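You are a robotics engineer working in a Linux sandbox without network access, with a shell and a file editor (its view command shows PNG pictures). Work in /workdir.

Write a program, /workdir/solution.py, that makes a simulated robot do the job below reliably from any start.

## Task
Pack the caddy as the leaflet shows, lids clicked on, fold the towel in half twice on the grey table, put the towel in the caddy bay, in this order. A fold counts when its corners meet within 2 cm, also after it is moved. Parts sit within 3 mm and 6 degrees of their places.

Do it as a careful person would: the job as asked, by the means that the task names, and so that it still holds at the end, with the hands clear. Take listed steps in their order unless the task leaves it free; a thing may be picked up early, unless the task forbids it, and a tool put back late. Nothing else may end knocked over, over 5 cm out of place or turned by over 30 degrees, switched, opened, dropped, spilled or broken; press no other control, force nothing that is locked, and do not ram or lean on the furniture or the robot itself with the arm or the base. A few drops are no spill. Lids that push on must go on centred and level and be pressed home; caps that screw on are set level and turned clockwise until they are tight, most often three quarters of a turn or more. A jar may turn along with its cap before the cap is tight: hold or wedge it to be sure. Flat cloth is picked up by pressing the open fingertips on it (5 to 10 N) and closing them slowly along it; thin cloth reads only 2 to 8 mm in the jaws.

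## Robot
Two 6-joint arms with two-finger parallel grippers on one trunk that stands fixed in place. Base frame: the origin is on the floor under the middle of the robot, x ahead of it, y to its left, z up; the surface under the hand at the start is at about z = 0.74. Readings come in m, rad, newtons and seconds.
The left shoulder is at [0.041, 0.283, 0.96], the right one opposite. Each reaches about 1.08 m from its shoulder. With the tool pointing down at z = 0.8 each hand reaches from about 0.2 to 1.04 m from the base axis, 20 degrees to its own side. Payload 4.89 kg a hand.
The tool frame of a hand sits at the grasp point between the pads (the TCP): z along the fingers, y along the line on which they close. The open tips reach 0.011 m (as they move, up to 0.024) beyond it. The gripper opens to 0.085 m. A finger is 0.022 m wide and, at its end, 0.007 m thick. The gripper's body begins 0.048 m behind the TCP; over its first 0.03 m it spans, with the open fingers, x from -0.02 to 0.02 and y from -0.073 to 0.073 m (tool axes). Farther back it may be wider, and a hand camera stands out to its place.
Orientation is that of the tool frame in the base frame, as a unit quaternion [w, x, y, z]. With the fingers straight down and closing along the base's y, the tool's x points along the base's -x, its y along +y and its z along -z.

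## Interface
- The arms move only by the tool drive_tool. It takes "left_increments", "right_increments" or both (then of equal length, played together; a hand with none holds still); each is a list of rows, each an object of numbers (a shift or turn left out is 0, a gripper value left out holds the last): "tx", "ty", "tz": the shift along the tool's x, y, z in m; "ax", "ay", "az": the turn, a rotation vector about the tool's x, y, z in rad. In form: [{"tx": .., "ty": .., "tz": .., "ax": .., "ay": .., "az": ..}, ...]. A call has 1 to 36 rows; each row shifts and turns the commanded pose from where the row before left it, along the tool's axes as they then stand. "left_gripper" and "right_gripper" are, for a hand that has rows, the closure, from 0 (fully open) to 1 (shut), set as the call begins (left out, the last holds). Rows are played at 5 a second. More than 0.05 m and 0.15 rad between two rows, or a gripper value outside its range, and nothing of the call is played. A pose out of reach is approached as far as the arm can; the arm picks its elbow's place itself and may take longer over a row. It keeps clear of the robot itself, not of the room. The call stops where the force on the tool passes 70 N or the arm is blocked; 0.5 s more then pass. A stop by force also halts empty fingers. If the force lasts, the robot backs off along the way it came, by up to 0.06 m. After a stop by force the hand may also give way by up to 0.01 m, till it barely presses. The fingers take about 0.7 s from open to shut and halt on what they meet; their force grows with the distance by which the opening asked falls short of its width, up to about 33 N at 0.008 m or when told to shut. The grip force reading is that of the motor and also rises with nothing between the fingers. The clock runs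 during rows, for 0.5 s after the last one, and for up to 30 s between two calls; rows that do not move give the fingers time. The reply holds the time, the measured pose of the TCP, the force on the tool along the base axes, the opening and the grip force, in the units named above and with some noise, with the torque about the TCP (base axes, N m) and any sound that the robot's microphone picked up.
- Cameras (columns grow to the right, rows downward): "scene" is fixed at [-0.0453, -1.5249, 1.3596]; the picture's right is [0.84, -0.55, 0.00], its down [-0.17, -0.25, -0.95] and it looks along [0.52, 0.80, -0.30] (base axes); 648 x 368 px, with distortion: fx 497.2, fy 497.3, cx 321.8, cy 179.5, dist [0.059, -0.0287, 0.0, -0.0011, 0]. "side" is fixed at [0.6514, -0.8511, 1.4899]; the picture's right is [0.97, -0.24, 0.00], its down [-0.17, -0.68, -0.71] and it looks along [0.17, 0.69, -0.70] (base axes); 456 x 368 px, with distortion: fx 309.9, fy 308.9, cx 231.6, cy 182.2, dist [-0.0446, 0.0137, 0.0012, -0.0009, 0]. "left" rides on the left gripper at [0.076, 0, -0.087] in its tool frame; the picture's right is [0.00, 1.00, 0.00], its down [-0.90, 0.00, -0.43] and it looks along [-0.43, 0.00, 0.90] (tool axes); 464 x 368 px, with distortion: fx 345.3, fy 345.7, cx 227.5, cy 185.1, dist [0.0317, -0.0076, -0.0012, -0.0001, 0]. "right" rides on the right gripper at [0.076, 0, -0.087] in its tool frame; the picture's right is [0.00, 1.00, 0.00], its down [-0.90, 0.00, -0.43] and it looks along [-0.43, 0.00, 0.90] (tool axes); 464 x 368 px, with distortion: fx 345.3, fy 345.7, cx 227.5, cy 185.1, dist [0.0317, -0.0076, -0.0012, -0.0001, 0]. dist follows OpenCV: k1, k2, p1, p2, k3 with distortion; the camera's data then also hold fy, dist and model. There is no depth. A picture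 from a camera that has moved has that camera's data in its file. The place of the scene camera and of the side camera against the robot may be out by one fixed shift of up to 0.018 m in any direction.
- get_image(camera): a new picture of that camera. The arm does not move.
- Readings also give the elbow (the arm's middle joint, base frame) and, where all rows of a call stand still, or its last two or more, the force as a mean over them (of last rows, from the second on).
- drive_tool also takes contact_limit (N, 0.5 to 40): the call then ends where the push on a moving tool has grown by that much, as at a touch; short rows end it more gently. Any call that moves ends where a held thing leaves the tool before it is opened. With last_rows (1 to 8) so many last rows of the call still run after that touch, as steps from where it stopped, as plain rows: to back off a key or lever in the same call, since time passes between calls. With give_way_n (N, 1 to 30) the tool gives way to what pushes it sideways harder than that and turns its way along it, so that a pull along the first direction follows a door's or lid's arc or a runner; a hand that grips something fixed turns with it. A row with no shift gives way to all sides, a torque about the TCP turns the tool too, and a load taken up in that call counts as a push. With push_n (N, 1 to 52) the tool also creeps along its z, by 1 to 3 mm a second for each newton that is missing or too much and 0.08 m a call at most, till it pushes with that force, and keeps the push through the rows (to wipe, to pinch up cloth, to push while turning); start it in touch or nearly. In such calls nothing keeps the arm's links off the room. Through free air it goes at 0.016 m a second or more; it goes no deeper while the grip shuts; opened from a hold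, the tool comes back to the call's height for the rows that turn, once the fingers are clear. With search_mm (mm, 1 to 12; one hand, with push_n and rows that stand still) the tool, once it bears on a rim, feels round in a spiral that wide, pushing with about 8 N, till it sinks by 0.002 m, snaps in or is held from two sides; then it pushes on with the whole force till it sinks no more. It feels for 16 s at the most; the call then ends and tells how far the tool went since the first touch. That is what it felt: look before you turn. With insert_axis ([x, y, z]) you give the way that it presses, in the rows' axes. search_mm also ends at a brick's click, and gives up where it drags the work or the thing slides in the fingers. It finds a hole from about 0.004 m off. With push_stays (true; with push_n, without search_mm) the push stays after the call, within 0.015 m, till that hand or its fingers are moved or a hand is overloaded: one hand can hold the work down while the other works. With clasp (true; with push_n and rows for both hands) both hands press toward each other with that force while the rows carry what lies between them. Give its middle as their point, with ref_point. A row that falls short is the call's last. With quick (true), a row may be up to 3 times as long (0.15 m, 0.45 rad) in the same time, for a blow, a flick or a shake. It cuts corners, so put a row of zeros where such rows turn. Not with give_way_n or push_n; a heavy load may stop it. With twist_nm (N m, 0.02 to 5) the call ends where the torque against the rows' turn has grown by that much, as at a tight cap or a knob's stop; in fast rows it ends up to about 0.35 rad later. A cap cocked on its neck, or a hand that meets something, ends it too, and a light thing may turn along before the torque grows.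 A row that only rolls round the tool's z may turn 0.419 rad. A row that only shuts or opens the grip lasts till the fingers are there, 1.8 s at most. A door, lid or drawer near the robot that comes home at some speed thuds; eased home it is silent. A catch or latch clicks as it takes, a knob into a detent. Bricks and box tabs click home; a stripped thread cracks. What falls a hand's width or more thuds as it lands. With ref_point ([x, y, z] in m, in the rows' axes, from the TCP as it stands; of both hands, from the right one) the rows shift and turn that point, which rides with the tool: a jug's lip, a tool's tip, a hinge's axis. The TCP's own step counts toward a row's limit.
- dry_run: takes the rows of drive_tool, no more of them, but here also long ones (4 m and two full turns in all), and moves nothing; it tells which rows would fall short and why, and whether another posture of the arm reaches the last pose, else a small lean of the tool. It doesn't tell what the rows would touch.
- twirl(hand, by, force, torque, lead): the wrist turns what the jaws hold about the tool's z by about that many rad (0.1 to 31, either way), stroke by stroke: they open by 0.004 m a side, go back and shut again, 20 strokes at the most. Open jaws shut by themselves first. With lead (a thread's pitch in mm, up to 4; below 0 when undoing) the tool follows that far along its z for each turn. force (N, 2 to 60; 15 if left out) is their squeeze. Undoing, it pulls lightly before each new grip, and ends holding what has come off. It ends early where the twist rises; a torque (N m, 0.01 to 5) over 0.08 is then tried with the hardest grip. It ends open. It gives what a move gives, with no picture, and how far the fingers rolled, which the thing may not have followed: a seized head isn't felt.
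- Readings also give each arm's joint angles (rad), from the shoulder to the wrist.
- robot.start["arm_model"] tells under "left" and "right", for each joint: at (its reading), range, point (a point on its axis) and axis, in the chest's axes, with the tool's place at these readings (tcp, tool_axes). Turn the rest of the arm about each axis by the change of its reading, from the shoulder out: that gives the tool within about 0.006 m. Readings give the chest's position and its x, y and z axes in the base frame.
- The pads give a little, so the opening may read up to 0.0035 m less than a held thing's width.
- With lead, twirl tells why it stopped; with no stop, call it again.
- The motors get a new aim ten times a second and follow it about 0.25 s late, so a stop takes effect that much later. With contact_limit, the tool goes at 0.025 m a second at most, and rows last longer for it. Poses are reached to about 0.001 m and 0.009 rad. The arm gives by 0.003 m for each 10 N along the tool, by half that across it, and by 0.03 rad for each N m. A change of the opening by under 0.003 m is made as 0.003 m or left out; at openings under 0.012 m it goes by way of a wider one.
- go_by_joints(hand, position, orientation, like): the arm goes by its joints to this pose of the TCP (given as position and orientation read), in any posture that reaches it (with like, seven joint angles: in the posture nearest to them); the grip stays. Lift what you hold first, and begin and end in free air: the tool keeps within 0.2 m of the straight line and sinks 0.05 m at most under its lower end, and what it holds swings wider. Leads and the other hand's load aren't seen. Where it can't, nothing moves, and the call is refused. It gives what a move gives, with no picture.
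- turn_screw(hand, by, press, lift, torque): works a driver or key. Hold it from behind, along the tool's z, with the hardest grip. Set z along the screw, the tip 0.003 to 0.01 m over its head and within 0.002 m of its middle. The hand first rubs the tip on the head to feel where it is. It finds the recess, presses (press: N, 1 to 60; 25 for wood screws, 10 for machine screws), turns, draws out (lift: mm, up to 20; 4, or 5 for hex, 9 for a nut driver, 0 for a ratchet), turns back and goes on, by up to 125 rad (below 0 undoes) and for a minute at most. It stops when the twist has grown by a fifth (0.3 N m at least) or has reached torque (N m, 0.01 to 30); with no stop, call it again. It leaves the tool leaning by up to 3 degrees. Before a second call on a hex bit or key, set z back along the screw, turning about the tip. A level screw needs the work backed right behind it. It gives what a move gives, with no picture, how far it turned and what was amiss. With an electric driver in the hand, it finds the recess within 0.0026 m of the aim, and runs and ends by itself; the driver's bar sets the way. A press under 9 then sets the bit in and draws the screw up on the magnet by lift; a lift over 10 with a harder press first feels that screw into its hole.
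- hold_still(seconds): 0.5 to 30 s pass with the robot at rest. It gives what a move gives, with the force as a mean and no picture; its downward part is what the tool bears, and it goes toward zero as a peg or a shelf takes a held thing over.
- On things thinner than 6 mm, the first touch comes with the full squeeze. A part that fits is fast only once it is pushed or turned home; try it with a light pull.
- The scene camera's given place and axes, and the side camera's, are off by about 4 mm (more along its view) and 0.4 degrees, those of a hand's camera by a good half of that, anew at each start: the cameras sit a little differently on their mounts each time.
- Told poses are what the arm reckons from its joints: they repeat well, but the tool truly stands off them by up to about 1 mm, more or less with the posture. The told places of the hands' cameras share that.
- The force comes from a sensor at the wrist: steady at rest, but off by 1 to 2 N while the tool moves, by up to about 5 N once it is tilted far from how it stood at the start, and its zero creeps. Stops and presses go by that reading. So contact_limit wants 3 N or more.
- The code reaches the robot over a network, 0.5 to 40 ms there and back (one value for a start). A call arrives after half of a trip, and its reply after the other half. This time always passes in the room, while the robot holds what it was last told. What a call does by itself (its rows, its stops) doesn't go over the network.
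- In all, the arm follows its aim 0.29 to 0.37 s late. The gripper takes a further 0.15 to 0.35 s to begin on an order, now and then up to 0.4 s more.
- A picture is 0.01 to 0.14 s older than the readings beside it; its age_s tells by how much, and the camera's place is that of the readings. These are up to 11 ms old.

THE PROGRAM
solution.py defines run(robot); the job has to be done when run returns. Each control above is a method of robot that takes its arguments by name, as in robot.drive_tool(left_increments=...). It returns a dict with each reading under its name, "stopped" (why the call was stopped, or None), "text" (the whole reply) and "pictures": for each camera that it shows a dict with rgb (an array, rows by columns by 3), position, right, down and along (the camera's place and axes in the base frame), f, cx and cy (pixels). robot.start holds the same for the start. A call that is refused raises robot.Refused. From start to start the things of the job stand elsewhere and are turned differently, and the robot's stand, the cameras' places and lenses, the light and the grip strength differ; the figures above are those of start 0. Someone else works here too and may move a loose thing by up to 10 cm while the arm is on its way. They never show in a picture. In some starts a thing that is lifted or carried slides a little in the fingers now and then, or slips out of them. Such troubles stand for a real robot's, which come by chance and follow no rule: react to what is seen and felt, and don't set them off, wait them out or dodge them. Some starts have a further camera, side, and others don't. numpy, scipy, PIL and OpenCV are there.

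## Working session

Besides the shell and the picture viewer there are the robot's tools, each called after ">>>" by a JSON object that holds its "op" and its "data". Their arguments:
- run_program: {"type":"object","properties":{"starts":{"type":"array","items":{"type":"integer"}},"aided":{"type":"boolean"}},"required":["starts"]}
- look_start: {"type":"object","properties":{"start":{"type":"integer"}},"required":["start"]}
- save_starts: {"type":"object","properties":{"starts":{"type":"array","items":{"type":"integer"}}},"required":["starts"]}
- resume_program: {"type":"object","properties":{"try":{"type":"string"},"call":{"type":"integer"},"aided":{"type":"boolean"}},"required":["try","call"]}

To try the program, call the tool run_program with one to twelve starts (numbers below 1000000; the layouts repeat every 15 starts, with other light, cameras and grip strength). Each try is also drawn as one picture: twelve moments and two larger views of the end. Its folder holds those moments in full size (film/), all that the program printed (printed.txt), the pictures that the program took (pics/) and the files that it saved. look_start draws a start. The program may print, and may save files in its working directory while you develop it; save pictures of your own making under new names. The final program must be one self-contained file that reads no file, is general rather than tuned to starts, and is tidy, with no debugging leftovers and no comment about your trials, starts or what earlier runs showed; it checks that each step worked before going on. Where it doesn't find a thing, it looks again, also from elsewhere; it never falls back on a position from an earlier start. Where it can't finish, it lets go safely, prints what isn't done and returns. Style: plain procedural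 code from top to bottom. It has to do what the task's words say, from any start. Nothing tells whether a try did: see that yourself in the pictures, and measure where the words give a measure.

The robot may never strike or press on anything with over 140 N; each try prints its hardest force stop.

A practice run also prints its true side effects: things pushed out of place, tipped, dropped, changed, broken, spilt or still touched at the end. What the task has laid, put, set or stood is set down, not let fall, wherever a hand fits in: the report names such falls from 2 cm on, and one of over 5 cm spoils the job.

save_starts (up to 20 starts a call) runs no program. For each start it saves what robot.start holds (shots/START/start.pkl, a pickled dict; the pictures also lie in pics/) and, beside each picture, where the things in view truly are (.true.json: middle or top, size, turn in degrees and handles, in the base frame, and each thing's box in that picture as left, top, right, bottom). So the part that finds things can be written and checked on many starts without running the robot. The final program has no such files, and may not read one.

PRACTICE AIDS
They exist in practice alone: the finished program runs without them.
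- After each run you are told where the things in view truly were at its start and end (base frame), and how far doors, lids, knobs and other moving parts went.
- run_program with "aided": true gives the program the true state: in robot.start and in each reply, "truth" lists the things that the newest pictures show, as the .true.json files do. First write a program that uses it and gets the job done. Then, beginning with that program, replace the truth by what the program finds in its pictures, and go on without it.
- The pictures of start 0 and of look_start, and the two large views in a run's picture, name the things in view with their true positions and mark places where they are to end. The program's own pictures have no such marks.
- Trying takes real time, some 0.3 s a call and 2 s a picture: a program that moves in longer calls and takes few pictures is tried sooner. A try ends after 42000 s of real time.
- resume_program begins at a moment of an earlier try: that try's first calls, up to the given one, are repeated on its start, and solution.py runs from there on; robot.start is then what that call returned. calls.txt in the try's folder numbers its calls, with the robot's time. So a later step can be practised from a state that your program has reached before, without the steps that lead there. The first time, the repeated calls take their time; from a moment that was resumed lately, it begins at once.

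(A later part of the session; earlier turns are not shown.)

```bash
cd /workdir && ls runs | tr '\n' ' ' | cut -c1-6000; echo; cat src/a_head.py; for d in runs/025_*; do echo == $d; grep -E "PEEK (survey|hem|back|fold1|fold2|end)|Trying" $d/log.txt | cut -c1-170; done | head -120
```

```text
002_start0 003_start1 003_start11 003_start6 003_start8 005_start0 005_start1 005_start2 005_start3 006_start0 006_start1 006_start10 006_start11 006_start12 006_start3 006_start4 006_start5 006_start6 006_start7 006_start8 006_start9 007_start0 007_start1 007_start10 007_start11 007_start2 007_start3 007_start4 007_start5 007_start6 007_start7 007_start8 007_start9 008_start0 008_start1 008_start10 008_start11 008_start2 008_start3 008_start4 008_start5 008_start6 008_start7 008_start8 008_start9 009_start0 009_start1 009_start10 009_start11 009_start2 009_start3 009_start4 009_start5 009_start6 009_start7 009_start8 009_start9 010_start0 011_start1 012_start12 012_start13 012_start14 012_start15 012_start16 012_start17 012_start18 012_start19 012_start20 012_start21 012_start22 012_start23 013_start24 014_start24 014_start25 014_start26 014_start27 014_start28 014_start29 014_start30 014_start31 014_start32 014_start33 014_start34 014_start35 015_start36 015_start37 015_start38 015_start39 015_start40 015_start41 015_start42 015_start43 015_start44 015_start45 015_start46 015_start47 016_start48 016_start49 016_start50 016_start51 016_start52 016_start53 016_start54 016_start55 016_start56 016_start57 016_start58 016_start59 017_start60 017_start61 017_start62 017_start63 017_start64 017_start65 017_start66 017_start67 017_start68 017_start69 017_start70 017_start71 018_start63 019_start72 019_start73 019_start74 019_start75 019_start76 019_start77 019_start78 019_start79 019_start80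 019_start81 019_start82 019_start83 020_start0 021_start84 021_start85 021_start86 021_start87 021_start88 021_start89 021_start90 021_start91 021_start92 021_start93 021_start94 021_start95 022_start100 022_start101 022_start102 022_start103 022_start104 022_start105 022_start106 022_start107 022_start96 022_start97 022_start98 022_start99 023_start96 024_start108 024_start109 024_start110 024_start111 024_start112 024_start113 024_start114 024_start115 024_start116 024_start117 024_start118 024_start119 025_start110 025_start114 025_start120 025_start121 025_start122 025_start123 025_start124 025_start126 025_start127 025_start128 025_start130 025_start131 026_start132 026_start133 026_start134 026_start135 026_start136 026_start137 026_start138 026_start139 026_start140 026_start141 026_start142 026_start143 027_start134 028_start135 029_start135 030_start135 031_start135 032_start135 033_start144 033_start145 033_start146 033_start147 033_start148 033_start149 033_start150 033_start151 033_start152 033_start153 033_start154 033_start155 034_start153 

"""Pack the training caddy, fold the towel in half twice and lay it in the caddy's bay.

Lengths are in metres and angles in radians.
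A place is (x, y, heading) on the table.
A pose of a hand is (x, y, z, lean x, lean y, yaw): the tool points down, is turned by the yaw
and is then swung by the lean, a level vector that points where the fingertips swing to.
A lie is a 4 x 4 matrix that takes a thing's own frame, about its middle and with z up, to the base frame.
"""
from contextlib import suppress
from itertools import product

import cv2
import numpy as np
from scipy.ndimage import maximum_filter1d, minimum_filter1d, uniform_filter1d
from scipy.optimize import least_squares
from scipy.sparse import coo_matrix
from scipy.sparse.csgraph import dijkstra
from scipy.spatial import ConvexHull, cKDTree
from scipy.spatial.transform import Rotation

TABLE = 0.74
HANDS = ("left", "right")
SIDE = {"left": 1, "right": -1}
DEGREE = np.pi / 180

# The arms and grippers.
PAN_AXIS = {"left": np.array([0.06, 0.42, 0.96]), "right": np.array([0.06, -0.42, 0.96])}
INWARD = {"left": -0.134, "right": 0.134}
ARM, WRIST, TOOL = 0.817, 0.1, 0.242
FULL_OPENING = 0.085
POINTING_DOWN = np.diag([-1.0, 1.0, -1.0])
UPSIDE_DOWN = np.diag([1.0, -1.0, -1.0, 1.0])

# The caddy, from the middle of its bay: x toward the bottle row, y to the left.
CADDY_FLOOR = TABLE + 0.004
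ROW_X, ROW_TOP, PITCH = 0.1286, TABLE + 0.06, 0.068
POCKET = (-0.0253, -0.1635)
BAY_TOP = TABLE + 0.04
RACK_TOP = TABLE + 0.022

# The parts.
DIVIDER_HEIGHT, DIVIDER_GRIP = 0.076, 0.024
BOTTLE_HEIGHT, BOTTLE_WIDTH, NECK = 0.14, 0.056, 0.041
LID_WIDTH, LID_HEIGHT, SPOUT_TOP = 0.047, 0.017, 0.034
LID_SEAT = CADDY_FLOOR + BOTTLE_HEIGHT - 0.012
WATCH_LENGTH, WATCH_WIDTH, WATCH_HEIGHT, DISPLAY_X = 0.064, 0.049, 0.02, 0.0103
COLOURS = ("red", "yellow", "green", "orange")
TOWEL_LENGTH, TOWEL_WIDTH, LAYER = 0.414, 0.274, 0.005
DIAGONAL = np.hypot(TOWEL_LENGTH, TOWEL_WIDTH)
WATCH, DIVIDER = ("stopwatch", "black"), ("divider", "grey")
BOTTLES, LIDS = ([(kind, colour) for colour in COLOURS] for kind in ("bottle", "lid"))

# The grip on the towel's faces where its hem overhangs the table.
LEVEL = 68 * DEGREE
ROLLS = {"left": -np.pi / 2, "right": np.pi / 2}
OVERHANG, HEM_DEPTH, HEM_INSET, AJAR = 0.019, 0.026, 0.034, 0.028
BITE = 0.038

# The room that the parts take: half sides, rounding and height.
SIZES = {"bottle": (0.0, 0.0, 0.028, BOTTLE_HEIGHT), "lid": (0.0, 0.0, 0.024, SPOUT_TOP),
         "stopwatch": (0.014, 0.006, 0.018, WATCH_HEIGHT)}
MIDDLE = {"bottle": BOTTLE_HEIGHT / 2, "lid": LID_HEIGHT / 2, "stopwatch": WATCH_HEIGHT / 2}

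# Hue (degrees), its tolerance, and the least and most saturation.
PAINT = {"red": (358, 8, 0.58, 1.0), "orange": (16, 9, 0.62, 1.0), "yellow": (45, 13, 0.6, 1.0),
         "green": (128, 30, 0.4, 1.0), "blue": (210, 22, 0.27, 1.0), "pink": (343, 20, 0.2, 0.8),
         "brown": (31, 12, 0.35, 0.8)}

state = {}


class Trouble(Exception):
    """A step did not go as meant."""


def name_of(thing):
    return " ".join(thing[::-1])


# ---------------------------------------------------------------- geometry

def heading(angle):
    return np.array([np.cos(angle), np.sin(angle)])


def bearing(vector):
    return np.arctan2(vector[1], vector[0])


def wrapped(angle, period=2 * np.pi):
    return (angle + period / 2) % period - period / 2


def length(vector):
    return np.linalg.norm(vector, axis=-1)


def unit(vector):
    return vector / np.maximum(length(vector), 1e-12)[..., None]


def placed(place, points):
    """Points of a thing's own frame in the base frame; heights stay as they are."""
    points = np.array(points, float)
    c, s = heading(place[2])
    points[..., :2] = points[..., :2] @ np.array([[c, s], [-s, c]]) + place[:2]
    return points


def relative(place, points):
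    """Table points of the base frame in a thing's own frame."""
    return placed((0.0, 0.0, -place[2]), np.asarray(points)[..., :2] - place[:2])


def pose_at(point, yaw=0.0, tilt=0.0):
    """The pose with the TCP at a point and the fingertips swung away from the hand's camera."""
    return np.array([*point, *(tilt * heading(yaw)), yaw], float)


def swing(lean):
    return Rotation.from_rotvec(lean @ [[0.0, -1.0, 0.0], [1.0, 0.0, 0.0]]).as_matrix()


def tool_axes(pose):
    return swing(pose[..., 3:5]) @ Rotation.from_rotvec(pose[..., 5:] * [0.0, 0.0, 1.0]).as_matrix() @ POINTING_DOWN


def pose_from(position, axes):
    lean = unit(axes[:2, 2]) * np.arctan2(length(axes[:2, 2]), -axes[2, 2])
    return np.array([*position, *lean, bearing(-(swing(lean).T @ axes)[:, 0])])


def lie_of(turns, middles):
    lies = np.zeros((*np.shape(middles)[:-1], 4, 4))
    lies[..., :3, :3], lies[..., :3, 3], lies[..., 3, 3] = turns, middles, 1.0
    return lies


def lying_points(lie, points):
    return points @ lie[:3, :3].T + lie[:3, 3]


def corners_of(kind):
    """The corners of a thing's convex hull in its own frame."""
    if kind == "divider":
        half = [(0.0315, -0.038), (0.0315, 0.018), (0.0157, 0.038)]
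        return np.array([(side * x, y, z) for x, z in half for side in (-1, 1) for y in (-0.0015, 0.0015)])
    if kind == "stopwatch":
        half = [(0.0315, 0.013), (0.027, 0.02), (0.008, 0.024), (-0.027, 0.017), (-0.0315, 0.011)]
        return np.array([(x, side * y, z) for x, y in half for side in (-1, 1) for z in (-0.009, 0.009)])
    profile = {"bottle": [(0.028, -0.068), (0.028, 0.042), (NECK / 2, 0.07)],
               "lid": [(LID_WIDTH / 2, -0.008), (LID_WIDTH / 2, 0.008)]}[kind]
    return np.array([(*(radius * heading(k * np.pi / 8)), z) for radius, z in profile for k in range(16)])


def shifted(pose, shift):
    return pose + np.array([*shift, 0.0, 0.0, 0.0])


def raised(pose, by):
    return shifted(pose, (0.0, 0.0, by))


def at_height(pose, z):
    return raised(pose, z - pose[2])


def backed(pose, by):
    return shifted(pose, -by * tool_axes(pose)[:, 2])


def tip_reach(opening):
    """How far the fingertips stand beyond the TCP."""
    return np.sqrt(0.057 ** 2 - (opening / 2 - 0.005) ** 2) - 0.0325


def tips_at(point, yaw, tilt, opening):
    """The pose that has the middle between the fingertips at a point."""
    return backed(pose_at(point, yaw, tilt), tip_reach(opening))


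def outward_yaw(hand, point):
    """The heading of the upright plane in which an arm reaches out to a point."""
    offset = point[:2] - PAN_AXIS[hand][:2]
    return bearing(offset) - np.arcsin(INWARD[hand] / length(offset))


def wrist_joints(hand, pose):
    """The middles of the three wrist joints, from the hand back to the forearm."""
    along = tool_axes(pose)[:, 2]
    last = pose[:3] - TOOL * along
    across = np.array([*heading(outward_yaw(hand, last) + np.pi / 2), 0.0])
    middle = last - WRIST * unit(np.cross(along, across))
    return np.array([last, middle, middle - INWARD[hand] * across])


def spare_reach(hand, pose):
    """How much of the arm's length is left over at a pose; below zero it can't be reached."""
    last, middle, first = wrist_joints(hand, pose)
    twist = max(np.arccos(np.clip(tool_axes(pose)[:, 0] @ unit(middle - last), -1, 1)),
                abs(pose[5] - outward_yaw(hand, last)))
    if twist > 165 * DEGREE:
        return -1.0
    return ARM - length(first - PAN_AXIS[hand])


def within_reach(hand, pose, spare=0.012):
    """The pose, drawn toward the shoulder as far as the arm needs it."""
    inward = -unit(pose[:2] - PAN_AXIS[hand][:2])
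    for _ in range(150):
        if not -1.0 < spare_reach(hand, pose) < spare:
            break
        pose = shifted(pose, (*(0.003 * inward), 0.0))
    return pose


== runs/025_start110
== runs/025_start114
[ 108.1 c62] Trying again: the bottle doesn't go into its compartment
== runs/025_start120
[  29.8 c25] PEEK survey [[889, 351, 3], [908, 199, 3], [805, 199, 56], [671, 371, 3]] d [153, 182, 219, 116, 293, 224] open 0.4200 top 56 tips []
[ 116.5 c79] Trying again: the right hand fell short of its goal
[ 123.4 c85] PEEK survey [[580, 166, -1], [573, -110, -7], [971, -111, 29], [957, 142, 17]] d [276, 480, 378, 400, 460, 254] open 0.9100 top 46 tips []
[ 127.7 c88] PEEK hem [[580, 166, -1], [573, -110, -7], [971, -111, 29], [957, 142, 17]] d [276, 480, 378, 400, 460, 254] open 0.9100 top 46 tips []
[ 146.7 c97] PEEK hem [[575, 165, -3], [575, -113, -5], [972, -110, 28], [957, 142, 17]] d [278, 484, 383, 398, 460, 253] open 0.9300 top 46 tips []
[ 162.1 c109] Trying again: FORCED open
[ 170.2 c115] PEEK survey [[576, 162, -2], [574, -112, -6], [972, -110, 28], [957, 142, 17]] d [274, 481, 382, 399, 460, 253] open 0.9200 top 46 tips []
[ 269.3 c171] Trying again: the right hand fell short of its goal
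[ 276.4 c177] PEEK survey [[933, 144, 8], [974, -101, 41], [587, -158, 1], [574, 115, -16]] d [251, 459, 361, 393, 458, 274] open 0.9100 top 45 tips []
[ 290.5 c181] Trying again: the left hand fell short of its goal
[ 296.9 c187] PEEK survey [[933, 144, 8], [975, -101, 41], [616, -143, 3], [576, 82, -4]] d [251, 428, 363, 363, 441, 229] open 0.8300 top 44 tips []
[ 452.7 c279] Trying again: the right hand fell short of its goal
[ 459.9 c285] PEEK survey [[977, -115, 18], [973, 136, 17], [572, 145, -15], [571, -126, 4]] d [251, 482, 406, 402, 480, 272] open 0.9400 top 31 tips []
[ 474.5 c289] Trying again: the left hand fell short of its goal
[ 476.0 c290] Trying again: the left hand fell short of its goal
[ 476.9 c291] Trying again: the left hand fell short of its goal
[ 477.7 c292] Trying again: the left hand fell short of its goal
== runs/025_start121
[  32.9 c25] PEEK survey [[873, 335, 6], [881, 179, 3], [746, 131, 22], [642, 351, 3]] d [156, 241, 232, 145, 294, 244] open 0.4200 top 59 tips []
[ 129.8 c83] PEEK hem [[574, 154, -5], [586, -124, 0], [957, -107, 27], [984, 142, 16]] d [278, 465, 411, 372, 479, 251] open 0.9400 top 39 tips []
[ 147.9 c92] PEEK hem [[573, 155, -11], [579, -121, -11], [949, -110, 26], [981, 145, 16]] d [276, 461, 409, 372, 483, 257] open 0.9400 top 40 tips []
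[ 163.6 c104] Trying again: FORCED open
[ 171.9 c110] PEEK survey [[573, 154, -11], [580, -121, -10], [949, -110, 26], [981, 145, 16]] d [275, 461, 409, 371, 482, 257] open 0.9400 top 40 tips []
[ 275.2 c171] PEEK hem [[986, 141, 7], [972, -94, 18], [580, -126, -9], [576, 147, -10]] d [236, 486, 410, 394, 464, 273] open 0.9400 top 39 tips []
[ 303.4 c189] PEEK back [[585, 159, -5], [585, -111, -9], [592, -109, 64], [596, 149, 69]] d [270, 277, 75, 73, 272, 258] open 0.4900 top 73 tips [[610, 123, 52], [610, -
[ 309.3 c194] Trying again: FORCED folded
[ 317.6 c200] PEEK survey [[584, 160, -5], [585, -112, -9], [580, -112, 0], [578, 154, 1]] d [272, 272, 10, 10, 266, 266] open 0.5000 top 32 tips []
[ 518.5 c318] PEEK hem [[576, 155, -12], [581, -121, -15], [982, -100, 11], [981, 141, 17]] d [276, 480, 406, 402, 479, 241] open 0.9500 top 41 tips []
[ 547.6 c336] PEEK back [[596, 150, 70], [597, -110, 70], [585, -117, -8], [581, 151, -3]] d [260, 278, 75, 79, 271, 268] open 0.5200 top 71 tips [[611, 122, 53], [611, -
[ 558.9 c344] PEEK fold1 [[580, 154, 4], [581, -114, 0], [585, -117, -8], [582, 154, -6]] d [268, 271, 10, 9, 268, 271] open 0.5200 top 14 tips []
[ 610.9 c377] PEEK fold2 [[578, -106, 14], [580, -114, 1], [585, -117, -8], [584, -114, 29]] d [15, 26, 18, 11, 28, 37] open 0.2600 top 41 tips []
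[ 647.2 c393] PEEK end [[781, -524, 20], [783, -524, 11], [787, -521, 7], [777, -518, 38]] d [9, 15, 19, 6, 28, 33] open 0.2600 top 44 tips []
== runs/025_start122
[  29.8 c25] PEEK survey [[921, 364, 3], [934, 206, 3], [834, 229, 47], [688, 360, 3]] d [159, 167, 233, 112, 290, 201] open 0.4100 top 56 tips []
[  70.8 c51] Trying again: the towel isn't in the fingers
[  77.0 c53] Trying again: the right hand fell short of its goal
[  95.0 c63] PEEK survey [[672, 62, 40], [808, 3, 2], [657, 106, 16], [737, 266, 3]] d [153, 52, 217, 183, 272, 179] open 0.3100 top 69 tips []
[ 135.1 c89] Trying again: the towel isn't in the fingers
[ 141.0 c91] Trying again: the right hand fell short of its goal
[ 159.1 c101] PEEK survey [[708, -8, 12], [833, -28, 3], [719, 180, 5], [770, 263, 3]] d [127, 188, 278, 237, 298, 97] open 0.3200 top 96 tips []
[ 251.4 c159] PEEK hem [[598, 173, 3], [582, -101, -2], [976, -99, 17], [955, 139, 28]] d [275, 466, 359, 394, 445, 239] open 0.8500 top 59 tips []
[ 269.3 c168] PEEK hem [[582, 173, 0], [574, -102, -11], [961, -102, 16], [945, 143, 26]] d [275, 469, 365, 388, 446, 246] open 0.8700 top 60 tips []
[ 280.3 c174] PEEK hem [[580, 173, -3], [575, -102, -11], [960, -102, 16], [944, 143, 25]] d [275, 469, 366, 386, 444, 246] open 0.8700 top 60 tips []
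[ 295.3 c186] Trying again: FORCED open
[ 303.4 c192] PEEK survey [[581, 172, -1], [574, -102, -11], [960, -102, 16], [944, 143, 25]] d [274, 468, 365, 387, 445, 246] open 0.8700 top 60 tips []
[ 399.4 c250] Trying again: the towel doesn't lie open
[ 405.4 c256] PEEK survey [[969, 146, 13], [975, -95, 16], [599, -110, 3], [604, 166, 3]] d [241, 450, 366, 377, 454, 276] open 0.8700 top 60 tips []
[ 409.6 c259] PEEK hem [[969, 146, 13], [975, -95, 16], [599, -110, 3], [604, 166, 3]] d [241, 450, 366, 377, 454, 276] open 0.8700 top 60 tips []
[ 428.4 c268] PEEK hem [[956, 141, 8], [948, -98, 13], [583, -109, -27], [580, 165, -15]] d [239, 450, 377, 367, 453, 274] open 0.8800 top 60 tips []
[ 448.1 c277] PEEK hem [[954, 140, 7], [962, -76, 16], [582, -109, -25], [579, 165, -14]] d [216, 449, 376, 384, 454, 274] open 0.8900 top 60 tips []
[ 467.8 c286] PEEK hem [[952, 132, 8], [963, -76, 17], [581, -109, -25], [579, 166, -12]] d [208, 444, 375, 386, 455, 275] open 0.8800 top 61 tips []
[ 495.2 c304] PEEK back [[597, 166, 3], [598, -110, 3], [594, -108, 74], [597, 150, 71]] d [276, 283, 70, 71, 269, 258] open 0.4800 top 74 tips [[611, 123, 54], [611, -82
[ 509.4 c313] PEEK back [[577, 168, -12], [581, -105, -21], [593, -108, 75], [596, 151, 72]] d [273, 290, 88, 97, 273, 259] open 0.4900 top 75 tips [[611, 124, 54], [611,
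[ 523.9 c322] PEEK back [[583, 168, -4], [580, -106, -10], [592, -108, 77], [596, 151, 72]] d [274, 288, 79, 88, 270, 259] open 0.5100 top 77 tips [[611, 124, 53], [611, 
[ 529.1 c327] Trying again: FORCED folded
[ 537.2 c333] PEEK survey [[584, 169, -6], [580, -106, -9], [578, -111, 1], [578, 159, 0]] d [275, 280, 13, 11, 265, 270] open 0.5200 top 21 tips []
[ 729.1 c452] PEEK hem [[962, -102, 27], [941, 134, 28], [581, 129, -38], [580, -143, 8]] d [237, 450, 385, 366, 455, 276] open 0.8500 top 29 tips []
[ 742.6 c458] PEEK hem [[956, -105, 27], [953, 134, 31], [578, 132, -31], [580, -141, 8]] d [239, 450, 378, 380, 464, 276] open 0.8700 top 31 tips []
[ 755.4 c464] PEEK hem [[956, -105, 27], [962, 132, 34], [577, 143, -14], [580, -131, 11]] d [237, 455, 377, 388, 464, 275] open 0.8800 top 34 tips []
[ 774.4 c473] PEEK hem [[954, -107, 27], [963, 130, 36], [579, 147, -10], [575, -127, 8]] d [237, 454, 380, 387, 466, 275] open 0.8800 top 36 tips []
[ 802.2 c491] PEEK back [[584, -116, -5], [579, 158, -1], [594, 154, 67], [603, -111, 73]] d [274, 280, 80, 70, 280, 265] open 0.5100 top 73 tips [[611, 124, 53], [611, -
[ 812.8 c499] PEEK fold1 [[584, -116, -4], [580, 158, -3], [578, 155, 3], [584, -115, 19]] d [274, 271, 23, 7, 274, 271] open 0.5200 top 24 tips []
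[ 862.0 c532] PEEK fold2 [[584, -114, -6], [585, -120, 19], [577, -110, 17], [581, -115, 12]] d [26, 24, 18, 13, 9, 8] open 0.2500 top 40 tips []
== runs/025_start123
[  30.3 c25] PEEK survey [[888, 330, 4], [895, 172, 3], [808, 181, 45], [650, 316, 3]] d [158, 174, 238, 97, 284, 212] open 0.4000 top 53 tips []
[ 123.6 c84] PEEK hem [[575, 162, -6], [579, -114, 3], [971, -108, 20], [984, 140, 16]] d [276, 480, 410, 392, 478, 248] open 0.9400 top 44 tips []
[ 138.6 c96] Trying again: FORCED open
[ 146.7 c102] PEEK survey [[576, 160, -6], [580, -114, 4], [970, -108, 21], [984, 140, 16]] d [274, 477, 409, 390, 477, 248] open 0.9400 top 44 tips []
[ 249.8 c164] PEEK hem [[936, 152, 17], [973, -104, 27], [583, -124, -13], [577, 151, -16]] d [259, 449, 361, 393, 473, 275] open 0.9100 top 37 tips []
[ 262.2 c170] PEEK hem [[938, 151, 15], [973, -104, 27], [582, -120, -11], [579, 156, -7]] d [258, 448, 360, 393, 473, 276] open 0.9100 top 36 tips []
[ 289.3 c188] PEEK back [[584, 159, -8], [579, -113, -1], [594, -113, 64], [597, 150, 68]] d [272, 282, 78, 67, 272, 263] open 0.5000 top 68 tips [[611, 122, 52], [610, -
[ 294.5 c193] Trying again: FORCED folded
[ 302.8 c199] PEEK survey [[584, 160, -8], [579, -113, 0], [587, -119, 6], [579, 153, 1]] d [273, 279, 12, 12, 266, 272] open 0.5100 top 31 tips []
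[ 524.7 c337] PEEK hem [[980, -102, 14], [979, 141, 13], [577, 155, -18], [572, -117, 1]] d [243, 479, 408, 403, 482, 273] open 0.9400 top 25 tips []
[ 544.6 c346] PEEK hem [[981, -101, 13], [983, 139, 16], [577, 159, -9], [572, -113, 3]] d [240, 481, 409, 407, 482, 272] open 0.9400 top 27 tips []
[ 571.8 c364] PEEK back [[585, -115, -9], [581, 158, -5], [591, 151, 64], [605, -108, 74]] d [273, 276, 86, 70, 279, 260] open 0.5100 top 74 tips [[610, 123, 53], [611, -
[ 582.6 c372] PEEK fold1 [[585, -115, -9], [582, 158, -7], [578, 155, 4], [579, -111, 16]] d [273, 270, 26, 12, 270, 266] open 0.5100 top 16 tips []
[ 634.1 c405] PEEK fold2 [[584, -115, -8], [585, -118, 24], [578, -105, 15], [579, -112, 12]] d [32, 26, 21, 17, 15, 8] open 0.2500 top 41 tips []
[ 669.2 c421] PEEK end [[803, -547, 7], [800, -539, 30], [789, -544, 21], [798, -544, 17]] d [25, 20, 12, 15, 14, 10] open 0.2500 top 49 tips []
== runs/025_start124
[  30.2 c25] PEEK survey [[856, 258, 4], [876, 99, 3], [751, 114, 70], [619, 255, 3]] d [160, 190, 237, 143, 301, 204] open 0.4200 top 70 tips []
[ 125.3 c83] PEEK hem [[575, 152, -9], [582, -123, 4], [973, -102, 24], [983, 142, 16]] d [275, 473, 409, 392, 481, 244] open 0.9100 top 50 tips []
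[ 135.0 c89] PEEK hem [[575, 152, -9], [576, -121, 1], [971, -105, 23], [983, 142, 16]] d [273, 473, 409, 396, 485, 247] open 0.9100 top 49 tips []
[ 149.8 c101] Trying again: FORCED open
[ 157.9 c107] PEEK survey [[576, 151, -9], [578, -123, 2], [971, -105, 23], [983, 142, 16]] d [274, 472, 408, 394, 484, 247] open 0.9100 top 49 tips []
[ 260.8 c169] PEEK hem [[991, 147, 21], [975, -96, 16], [578, -98, -14], [583, 176, -3]] d [244, 481, 410, 398, 478, 274] open 0.9300 top 37 tips []
[ 279.7 c178] PEEK hem [[988, 148, 15], [977, -96, 16], [580, -100, -14], [578, 174, -8]] d [244, 478, 411, 398, 482, 274] open 0.9300 top 38 tips []
[ 308.8 c196] PEEK back [[581, 157, -3], [583, -115, -3], [595, -110, 71], [595, 150, 71]] d [272, 277, 76, 75, 275, 260] open 0.5000 top 71 tips [[610, 124, 53], [610, -
[ 314.1 c201] Trying again: FORCED folded
[ 322.2 c207] PEEK survey [[582, 157, -4], [583, -116, -3], [579, -114, 1], [578, 154, 1]] d [273, 271, 7, 6, 270, 268] open 0.5100 top 34 tips []
[ 528.0 c331] PEEK hem [[576, 151, -15], [573, -124, -3], [975, -98, 23], [986, 137, 7]] d [275, 472, 411, 404, 489, 236] open 0.9300 top 49 tips []
[ 547.8 c340] PEEK hem [[578, 153, -8], [575, -122, 0], [977, -96, 22], [989, 134, 7]] d [275, 471, 412, 403, 487, 231] open 0.9300 top 49 tips []
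[ 574.8 c358] PEEK back [[594, 151, 65], [596, -108, 71], [584, -116, -8], [579, 156, -5]] d [259, 277, 72, 80, 275, 272] open 0.5200 top 71 tips [[610, 122, 55], [610, -
[ 585.6 c366] PEEK fold1 [[580, 154, 2], [576, -113, 9], [585, -116, -9], [580, 156, -5]] d [267, 270, 7, 20, 269, 272] open 0.5200 top 14 tips []
[ 637.1 c399] PEEK fold2 [[574, -110, 14], [576, -115, 9], [585, -118, -8], [582, -118, 21]] d [7, 26, 13, 19, 14, 29] open 0.2500 top 40 tips []
[ 671.6 c415] PEEK end [[797, -561, 21], [794, -556, 14], [797, -555, 7], [793, -557, 27]] d [9, 15, 8, 8, 13, 20] open 0.2500 top 44 tips []
== runs/025_start126
[  30.2 c25] PEEK survey [[876, 424, 3], [890, 267, 2], [762, 206, 20], [639, 424, 3]] d [158, 247, 237, 143, 296, 251] open 0.4300 top 57 tips []
[ 126.8 c84] PEEK hem [[581, 216, -2], [574, -61, -1], [968, -40, 9], [974, 183, 15]] d [277, 464, 395, 395, 469, 223] open 0.9100 top 45 tips []
[ 137.8 c90] PEEK hem [[575, 215, -5], [574, -61, -2], [968, -40, 10], [971, 186, 15]] d [276, 469, 398, 395, 468, 226] open 0.9200 top 45 tips []
[ 153.0 c102] Trying again: FORCED open
[ 161.2 c108] PEEK survey [[577, 214, -4], [574, -59, -2], [968, -40, 9], [971, 186, 15]] d [273, 466, 395, 395, 467, 226] open 0.9200 top 44 tips []
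[ 176.1 c112] Trying again: the left hand fell short of its goal
[ 177.6 c113] Trying again: the left hand fell short of its goal
[ 178.4 c114] Trying again: the left hand fell short of its goal
[ 179.2 c115] Trying again: the left hand fell short of its goal
[ 180.1 c116] Trying again: the left hand fell short of its goal
[ 181.0 c117] Trying again: the left hand fell short of its goal
[ 181.8 c118] Trying again: the left hand fell short of its goal
[ 182.7 c119] Trying again: the left hand fell short of its goal
== runs/025_start127
[  30.7 c25] PEEK survey [[889, 358, 3], [885, 196, 3], [785, 249, 46], [656, 398, 3]] d [162, 157, 236, 121, 305, 202] open 0.3900 top 58 tips []
[ 165.6 c103] PEEK hem [[958, 134, 20], [969, -103, 27], [587, -159, 0], [572, 113, -35]] d [237, 473, 390, 387, 456, 275] open 0.8700 top 39 tips []
[ 179.1 c109] PEEK hem [[965, 137, 28], [976, -104, 19], [586, -153, 0], [572, 121, -20]] d [241, 478, 396, 394, 464, 275] open 0.9000 top 39 tips []
[ 198.9 c118] PEEK hem [[970, 134, 31], [976, -104, 19], [583, -146, -5], [573, 128, -3]] d [238, 479, 398, 396, 466, 274] open 0.8900 top 40 tips []
[ 214.5 c130] Trying again: FORCED open
```

```bash
cd /workdir && for d in runs/02[1-4]_* runs/019_*; do if grep -q "PEEK end" $d/log.txt 2>/dev/null; then echo == $d; grep -E "PEEK (fold1|fold2|end)|Trying" $d/log.txt | grep -v "bottle\|lid\|divider" | sed -E 's/^\[[^]]*\] PEEK //; s/ open.*top/ top/; s/tips.*//' | cut -c1-130; fi; done | head -150
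```

```text
== runs/021_start85
[ 217.8 c136] Trying again: the towel's hem doesn't come to lie over the table's edge
fold1 [[580, -82, 6], [576, 187, 13], [581, 200, 1], [577, -71, -24]] d [269, 282, 32, 18, 261, 272] top 18 
fold2 [[582, -81, 5], [576, -84, 8], [579, -85, 18], [572, -70, -19]] d [7, 14, 28, 10, 31, 41] top 42 
end [[776, -440, 12], [779, -448, 16], [777, -439, 24], [768, -458, 9]] d [9, 12, 20, 12, 16, 26] top 45 
== runs/021_start86
[  68.6 c46] Trying again: the towel isn't in the fingers
fold1 [[582, 213, 5], [579, -57, 0], [584, -61, -7], [582, 209, -9]] d [270, 274, 15, 9, 266, 270] top 15 
fold2 [[581, -74, 8], [578, -57, 0], [583, -60, -7], [574, -60, 23]] d [19, 21, 22, 9, 24, 31] top 39 
end [[801, -412, 12], [778, -418, 11], [786, -415, 7], [782, -411, 33]] d [24, 16, 28, 9, 23, 27] top 40 
== runs/021_start87
[ 110.6 c73] Trying again: the towel doesn't lie open
fold1 [[583, 157, 9], [580, -114, 2], [585, -118, -2], [580, 154, -6]] d [271, 275, 16, 8, 268, 272] top 24 
fold2 [[585, -123, 11], [576, -107, -1], [583, -112, -6], [582, -121, 30]] d [22, 20, 19, 10, 35, 37] top 43 
end [[791, -465, 15], [770, -477, 10], [777, -473, 7], [774, -468, 34]] d [25, 18, 26, 9, 26, 28] top 44 
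== runs/021_start88
fold1 [[577, 156, 6], [584, -117, 9], [580, -110, -8], [584, 163, -4]] d [273, 266, 14, 19, 280, 273] top 16 
fold2 [[571, -115, 10], [584, -118, 8], [579, -110, -8], [574, -105, 28]] d [13, 20, 21, 19, 26, 37] top 42 
end [[780, -551, 16], [785, -542, 13], [775, -549, 7], [764, -546, 36]] d [11, 10, 26, 14, 31, 31] top 45 
[ 290.5 c180] Trying again: the towel's corners don't meet
[ 456.3 c271] Trying again: a corner of the towel isn't square
== runs/021_start91
[  65.0 c46] Trying again: the towel isn't in the fingers
[ 124.5 c82] Trying again: the towel isn't in the fingers
fold1 [[581, 147, 4], [579, -120, -1], [585, -131, -9], [586, 139, -22]] d [267, 278, 28, 15, 260, 270] top 17 
fold2 [[588, -130, 18], [579, -122, 0], [584, -132, -8], [570, -113, 26]] d [22, 26, 26, 14, 29, 41] top 40 
end [[771, -500, 24], [759, -522, 15], [772, -531, 7], [742, -517, 34]] d [27, 35, 35, 18, 26, 43] top 44 
== runs/021_start92
fold1 [[582, 149, 8], [583, -123, 4], [585, -127, -2], [578, 144, -8]] d [272, 276, 17, 7, 267, 271] top 28 
fold2 [[590, -133, 14], [582, -121, 3], [584, -125, -3], [582, -118, 29]] d [18, 20, 23, 7, 26, 33] top 47 
end [[787, -498, 16], [765, -508, 13], [768, -507, 7], [770, -292, 60]] d [24, 23, 211, 7, 221, 221] top 70 
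[ 266.8 c164] Trying again: the towel's corners don't meet
== runs/021_start93
fold1 [[584, 150, 6], [581, -122, 9], [585, -125, -2], [581, 146, -8]] d [272, 275, 15, 12, 269, 271] top 24 
fold2 [[585, -118, 22], [581, -121, 9], [584, -123, -3], [586, -118, 35]] d [14, 26, 13, 13, 27, 38] top 46 
end [[795, -551, 19], [790, -554, 13], [796, -554, 7], [782, -550, 35]] d [8, 12, 21, 8, 24, 32] top 46 
== runs/021_start94
fold1 [[577, 156, 0], [578, -114, 13], [585, -116, -9], [584, 155, -8]] d [270, 272, 11, 23, 270, 271] top 14 
fold2 [[573, -116, 21], [577, -112, 13], [584, -115, -9], [585, -125, 27]] d [10, 32, 16, 23, 21, 37] top 41 
end [[793, -562, 15], [779, -556, 13], [784, -556, 7], [792, -551, 31]] d [15, 13, 19, 8, 23, 26] top 49 
[ 258.1 c154] Trying again: the towel's corners don't meet
[ 421.6 c243] Trying again: the towel doesn't lie open
== runs/021_start95
fold1 [[579, 194, 5], [576, -77, 5], [586, -89, -7], [582, 180, -23]] d [271, 283, 31, 20, 259, 270] top 19 
fold2 [[580, -89, 13], [576, -78, 5], [585, -90, -6], [563, -73, 22]] d [14, 20, 25, 19, 22, 39] top 40 
end [[792, -402, 16], [778, -411, 12], [792, -411, 7], [766, -413, 31]] d [17, 13, 32, 15, 23, 35] top 45 
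== runs/022_start100
fold1 [[577, 173, 6], [576, -97, 3], [585, -99, -9], [583, 172, -10]] d [270, 273, 17, 15, 269, 271] top 13 
fold2 [[574, -85, 15], [572, -90, 3], [581, -92, -9], [578, -98, 22]] d [13, 26, 15, 15, 21, 32] top 38 
end [[800, -446, 18], [788, -443, 12], [788, -444, 7], [791, -446, 29]] d [14, 16, 14, 5, 18, 22] top 38 
== runs/022_start101
fold1 [[585, 214, -8], [586, -59, -10], [580, -57, -3], [577, 212, -1]] d [273, 271, 11, 9, 271, 269] top 14 
fold2 [[579, -67, 23], [585, -59, -9], [580, -58, -2], [570, -57, 14]] d [34, 27, 16, 9, 28, 19] top 36 
end [[799, -413, 29], [803, -408, 7], [801, -410, 12], [806, -416, 22]] d [23, 17, 10, 6, 17, 13] top 37 
== runs/022_start102
[ 541.3 c309] Trying again: the black stopwatch slipped out of the fingers
fold1 [[578, 156, 7], [572, -111, 5], [585, -118, -8], [584, 154, -11]] d [267, 274, 19, 20, 266, 272] top 14 
fold2 [[577, -126, 7], [569, -107, 3], [583, -114, -9], [578, -114, 29]] d [21, 21, 25, 20, 28, 38] top 37 
end [[785, -468, 15], [762, -481, 14], [775, -475, 7], [769, -459, 36]] d [26, 15, 28, 16, 32, 34] top 43 
[ 834.5 c485] Trying again: the towel's corners don't meet
[1011.7 c581] Trying again: can't make out a short side of the towel
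== runs/022_start103
fold1 [[579, 155, 4], [576, -114, 7], [585, -115, -9], [584, 156, -9]] d [269, 270, 14, 18, 271, 271] top 13 
fold2 [[571, -103, 23], [571, -108, 6], [582, -109, -10], [580, -116, 30]] d [18, 35, 17, 19, 27, 41] top 37 
end [[795, -559, 21], [788, -555, 14], [789, -557, 7], [792, -552, 36]] d [11, 15, 17, 7, 23, 30] top 41 
== runs/022_start105
fold1 [[576, 155, 5], [577, -114, 10], [585, -112, -9], [584, 159, -7]] d [269, 268, 15, 21, 274, 271] top 13 
fold2 [[572, -101, 20], [577, -114, 11], [584, -112, -8], [583, -113, 28]] d [17, 32, 18, 20, 18, 36] top 41 
end [[777, -485, 18], [783, -476, 13], [782, -478, 7], [775, -477, 32]] d [12, 14, 16, 6, 21, 26] top 43 
== runs/022_start106
fold1 [[584, 167, -1], [583, -107, -10], [579, -109, 11], [575, 158, -1]] d [274, 276, 13, 21, 265, 267] top 17 
fold2 [[576, -109, 20], [583, -110, -10], [579, -112, 7], [569, -114, 13]] d [31, 14, 11, 18, 27, 12] top 38 
end [[771, -522, 24], [777, -527, 7], [782, -522, 13], [782, -529, 20]] d [19, 16, 14, 9, 14, 10] top 38 
== runs/022_start107
fold1 [[582, 154, 8], [578, -114, 11], [585, -117, -9], [583, 155, -9]] d [268, 272, 17, 21, 270, 272] top 15 
fold2 [[577, -103, 17], [576, -109, 12], [582, -111, -8], [581, -116, 30]] d [8, 27, 19, 21, 20, 38] top 40 
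end [[796, -511, 20], [791, -509, 14], [791, -509, 7], [789, -508, 36]] d [8, 14, 18, 7, 22, 29] top 40 
== runs/022_start96
[ 822.2 c479] Trying again: the towel doesn't lie open
fold1 [[594, -37, 9], [578, 200, 4], [579, 203, -2], [578, -70, 1]] d [238, 241, 38, 7, 270, 273] top 27 
fold2 [[598, -39, 8], [573, -71, 17], [578, -75, 20], [580, -72, 3]] d [42, 43, 38, 7, 16, 17] top 38 
end [[753, -392, 11], [781, -428, 21], [784, -422, 26], [784, -431, 10]] d [47, 46, 50, 8, 12, 18] top 43 
== runs/022_start97
fold1 [[578, 155, 2], [577, -113, 11], [585, -118, -7], [586, 155, -10]] d [268, 273, 14, 20, 269, 273] top 13 
fold2 [[578, -110, 22], [575, -109, 10], [584, -113, -9], [586, -120, 29]] d [12, 32, 15, 21, 25, 39] top 41 
end [[810, -465, 20], [797, -463, 13], [800, -463, 7], [801, -461, 33]] d [15, 17, 16, 7, 20, 26] top 38 
== runs/022_start98
fold1 [[585, 159, -8], [581, -114, -4], [580, -113, 2], [576, 153, -1]] d [273, 272, 13, 6, 267, 266] top 15 
fold2 [[581, -117, 26], [581, -116, -3], [580, -115, 3], [571, -108, 26]] d [29, 23, 13, 6, 32, 26] top 37 
end [[772, -493, 28], [782, -495, 7], [780, -494, 13], [782, -501, 25]] d [23, 17, 13, 6, 19, 14] top 38 
== runs/022_start99
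fold1 [[578, 152, 6], [576, -115, 7], [584, -122, -7], [583, 151, -9]] d [267, 274, 16, 18, 267, 273] top 13 
fold2 [[577, -109, 19], [573, -111, 8], [581, -118, -8], [584, -121, 29]] d [12, 29, 17, 19, 26, 37] top 38 
end [[785, -599, 18], [775, -603, 12], [778, -599, 7], [774, -598, 35]] d [12, 13, 20, 7, 24, 28] top 40 
== runs/024_start108
[ 584.2 c329] Trying again: the black stopwatch slipped out of the fingers
fold1 [[578, 155, 3], [577, -114, 9], [585, -117, -8], [584, 154, -7]] d [269, 272, 12, 19, 269, 271] top 13 
fold2 [[578, -110, 15], [577, -114, 9], [585, -116, -7], [586, -118, 28]] d [7, 24, 17, 18, 21, 35] top 40 
end [[796, -556, 21], [792, -554, 14], [796, -551, 7], [793, -549, 34]] d [8, 15, 15, 9, 21, 27] top 44 
== runs/024_start109
fold1 [[580, 155, 3], [577, -113, 11], [585, -117, -8], [584, 154, -8]] d [268, 272, 12, 21, 268, 271] top 13 
fold2 [[577, -104, 14], [579, -112, 11], [584, -116, -3], [585, -109, 29]] d [9, 22, 18, 15, 19, 33] top 41 
end [[787, -559, 20], [792, -560, 14], [793, -554, 7], [787, -550, 34]] d [8, 15, 17, 9, 23, 28] top 44 
== runs/024_start110
fold1 [[584, 205, -8], [586, -65, -10], [579, -67, 1], [577, 202, -1]] d [270, 272, 10, 13, 267, 269] top 12 
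fold2 [[581, -70, 22], [586, -65, -10], [579, -67, 1], [570, -58, 17]] d [33, 21, 17, 13, 32, 20] top 36 
end [[799, -414, 30], [797, -413, 7], [795, -416, 12], [795, -422, 25]] d [23, 19, 10, 6, 20, 14] top 38 
== runs/024_start111
fold1 [[578, 199, 5], [576, -73, 7], [586, -71, -9], [584, 200, -8]] d [272, 270, 14, 19, 274, 271] top 13 
fold2 [[573, -61, 13], [573, -71, 7], [584, -70, -10], [583, -75, 26]] d [12, 27, 22, 20, 22, 36] top 40 
end [[784, -431, 19], [782, -429, 13], [783, -430, 7], [788, -418, 33]] d [7, 12, 20, 6, 24, 29] top 45 
== runs/024_start112
fold1 [[576, 157, 2], [626, -105, 8], [580, -117, -5], [585, 156, -9]] d [267, 274, 14, 49, 265, 273] top 36 
fold2 [[575, -108, 24], [625, -104, 9], [579, -115, -5], [583, -118, 31]] d [52, 30, 15, 49, 49, 36] top 42 
[ 832.1 c507] Trying again: not all four layers of the towel reach its corner
[ 989.6 c597] Trying again: can't make out a short side of the towel
fold1 [[580, 154, 4], [576, -115, 3], [585, -117, -9], [583, 153, -9]] d [269, 271, 13, 15, 268, 270] top 13 
fold2 [[578, -109, 21], [575, -112, 4], [584, -114, -9], [585, -118, 32]] d [18, 31, 16, 16, 30, 41] top 40 
end [[812, -460, 20], [803, -465, 13], [803, -461, 7], [797, -457, 36]] d [12, 16, 22, 7, 25, 30] top 38 
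== runs/024_start114
fold1 [[578, 154, 4], [578, -113, 10], [585, -116, -9], [583, 154, -9]] d [267, 270, 14, 20, 268, 270] top 15 
fold2 [[573, -107, 14], [579, -114, 9], [585, -117, -9], [585, -115, 31]] d [10, 28, 22, 19, 23, 40] top 40 
end [[771, -606, 19], [771, -600, 13], [773, -599, 7], [768, -595, 37]] d [8, 14, 21, 6, 25, 31] top 41 
== runs/024_start115
[ 769.3 c445] Trying again: the towel doesn't lie open
[ 868.1 c506] Trying again: the towel doesn't lie open
[1032.7 c608] Trying again: the towel doesn't lie open
fold1 [[581, -92, 5], [579, 175, 4], [579, 183, -2], [578, -92, -1]] d [267, 275, 7, 10, 267, 275] top 13 
fold2 [[580, -90, 6], [584, -81, 17], [582, -94, 19], [577, -89, -1]] d [15, 14, 8, 13, 21, 21] top 40 
end [[788, -443, 14], [788, -440, 21], [782, -447, 27], [785, -448, 10]] d [8, 15, 7, 11, 14, 17] top 39 
== runs/024_start116
fold1 [[578, 211, 5], [580, -57, 0], [585, -60, -9], [584, 211, -8]] d [268, 271, 14, 11, 268, 271] top 14 
fold2 [[574, -50, 11], [578, -57, 1], [584, -60, -9], [584, -58, 32]] d [13, 24, 25, 12, 32, 41] top 40 
end [[798, -417, 18], [802, -412, 11], [806, -408, 7], [799, -404, 38]] d [9, 16, 24, 7, 28, 32] top 44 
== runs/024_start117
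fold1 [[576, 158, 4], [576, -111, 6], [584, -111, -7], [585, 159, -7]] d [269, 269, 14, 15, 270, 270] top 12 
fold2 [[571, -101, 10], [576, -111, 7], [583, -111, -7], [583, -113, 29]] d [12, 23, 25, 16, 23, 36] top 40 
end [[786, -482, 19], [788, -478, 14], [790, -472, 7], [787, -469, 34]] d [7, 16, 20, 9, 22, 27] top 44 
== runs/024_start118
[ 722.1 c399] Trying again: the black stopwatch slipped out of the fingers
[ 782.7 c437] Trying again: the stopwatch doesn't lie right in its pocket
fold1 [[583, 157, -5], [580, -115, -2], [578, -114, 3], [577, 155, 2]] d [272, 271, 9, 5, 270, 269] top 12 
fold2 [[586, -119, 23], [580, -116, -1], [577, -115, 4], [574, -107, 15]] d [25, 21, 19, 6, 19, 14] top 39 
end [[789, -549, 30], [793, -551, 10], [787, -557, 12], [788, -558, 23]] d [20, 20, 11, 9, 16, 11] top 39 
== runs/024_start119
[ 661.7 c385] Trying again: the stopwatch doesn't lie right in its pocket
[ 696.6 c402] Trying again: the fingers met something at the black stopwatch
fold1 [[576, -58, 11], [572, 209, 12], [579, 212, 3], [580, -60, 0]] d [267, 270, 12, 12, 269, 272] top 12 
fold2 [[577, -59, 7], [572, -49, 11], [585, -63, 15], [580, -59, 1]] d [12, 12, 7, 20, 16, 15] top 38 
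end [[781, -413, 13], [785, -417, 18], [785, -407, 24], [785, -410, 9]] d [8, 13, 6, 12, 11, 15] top 41 
```

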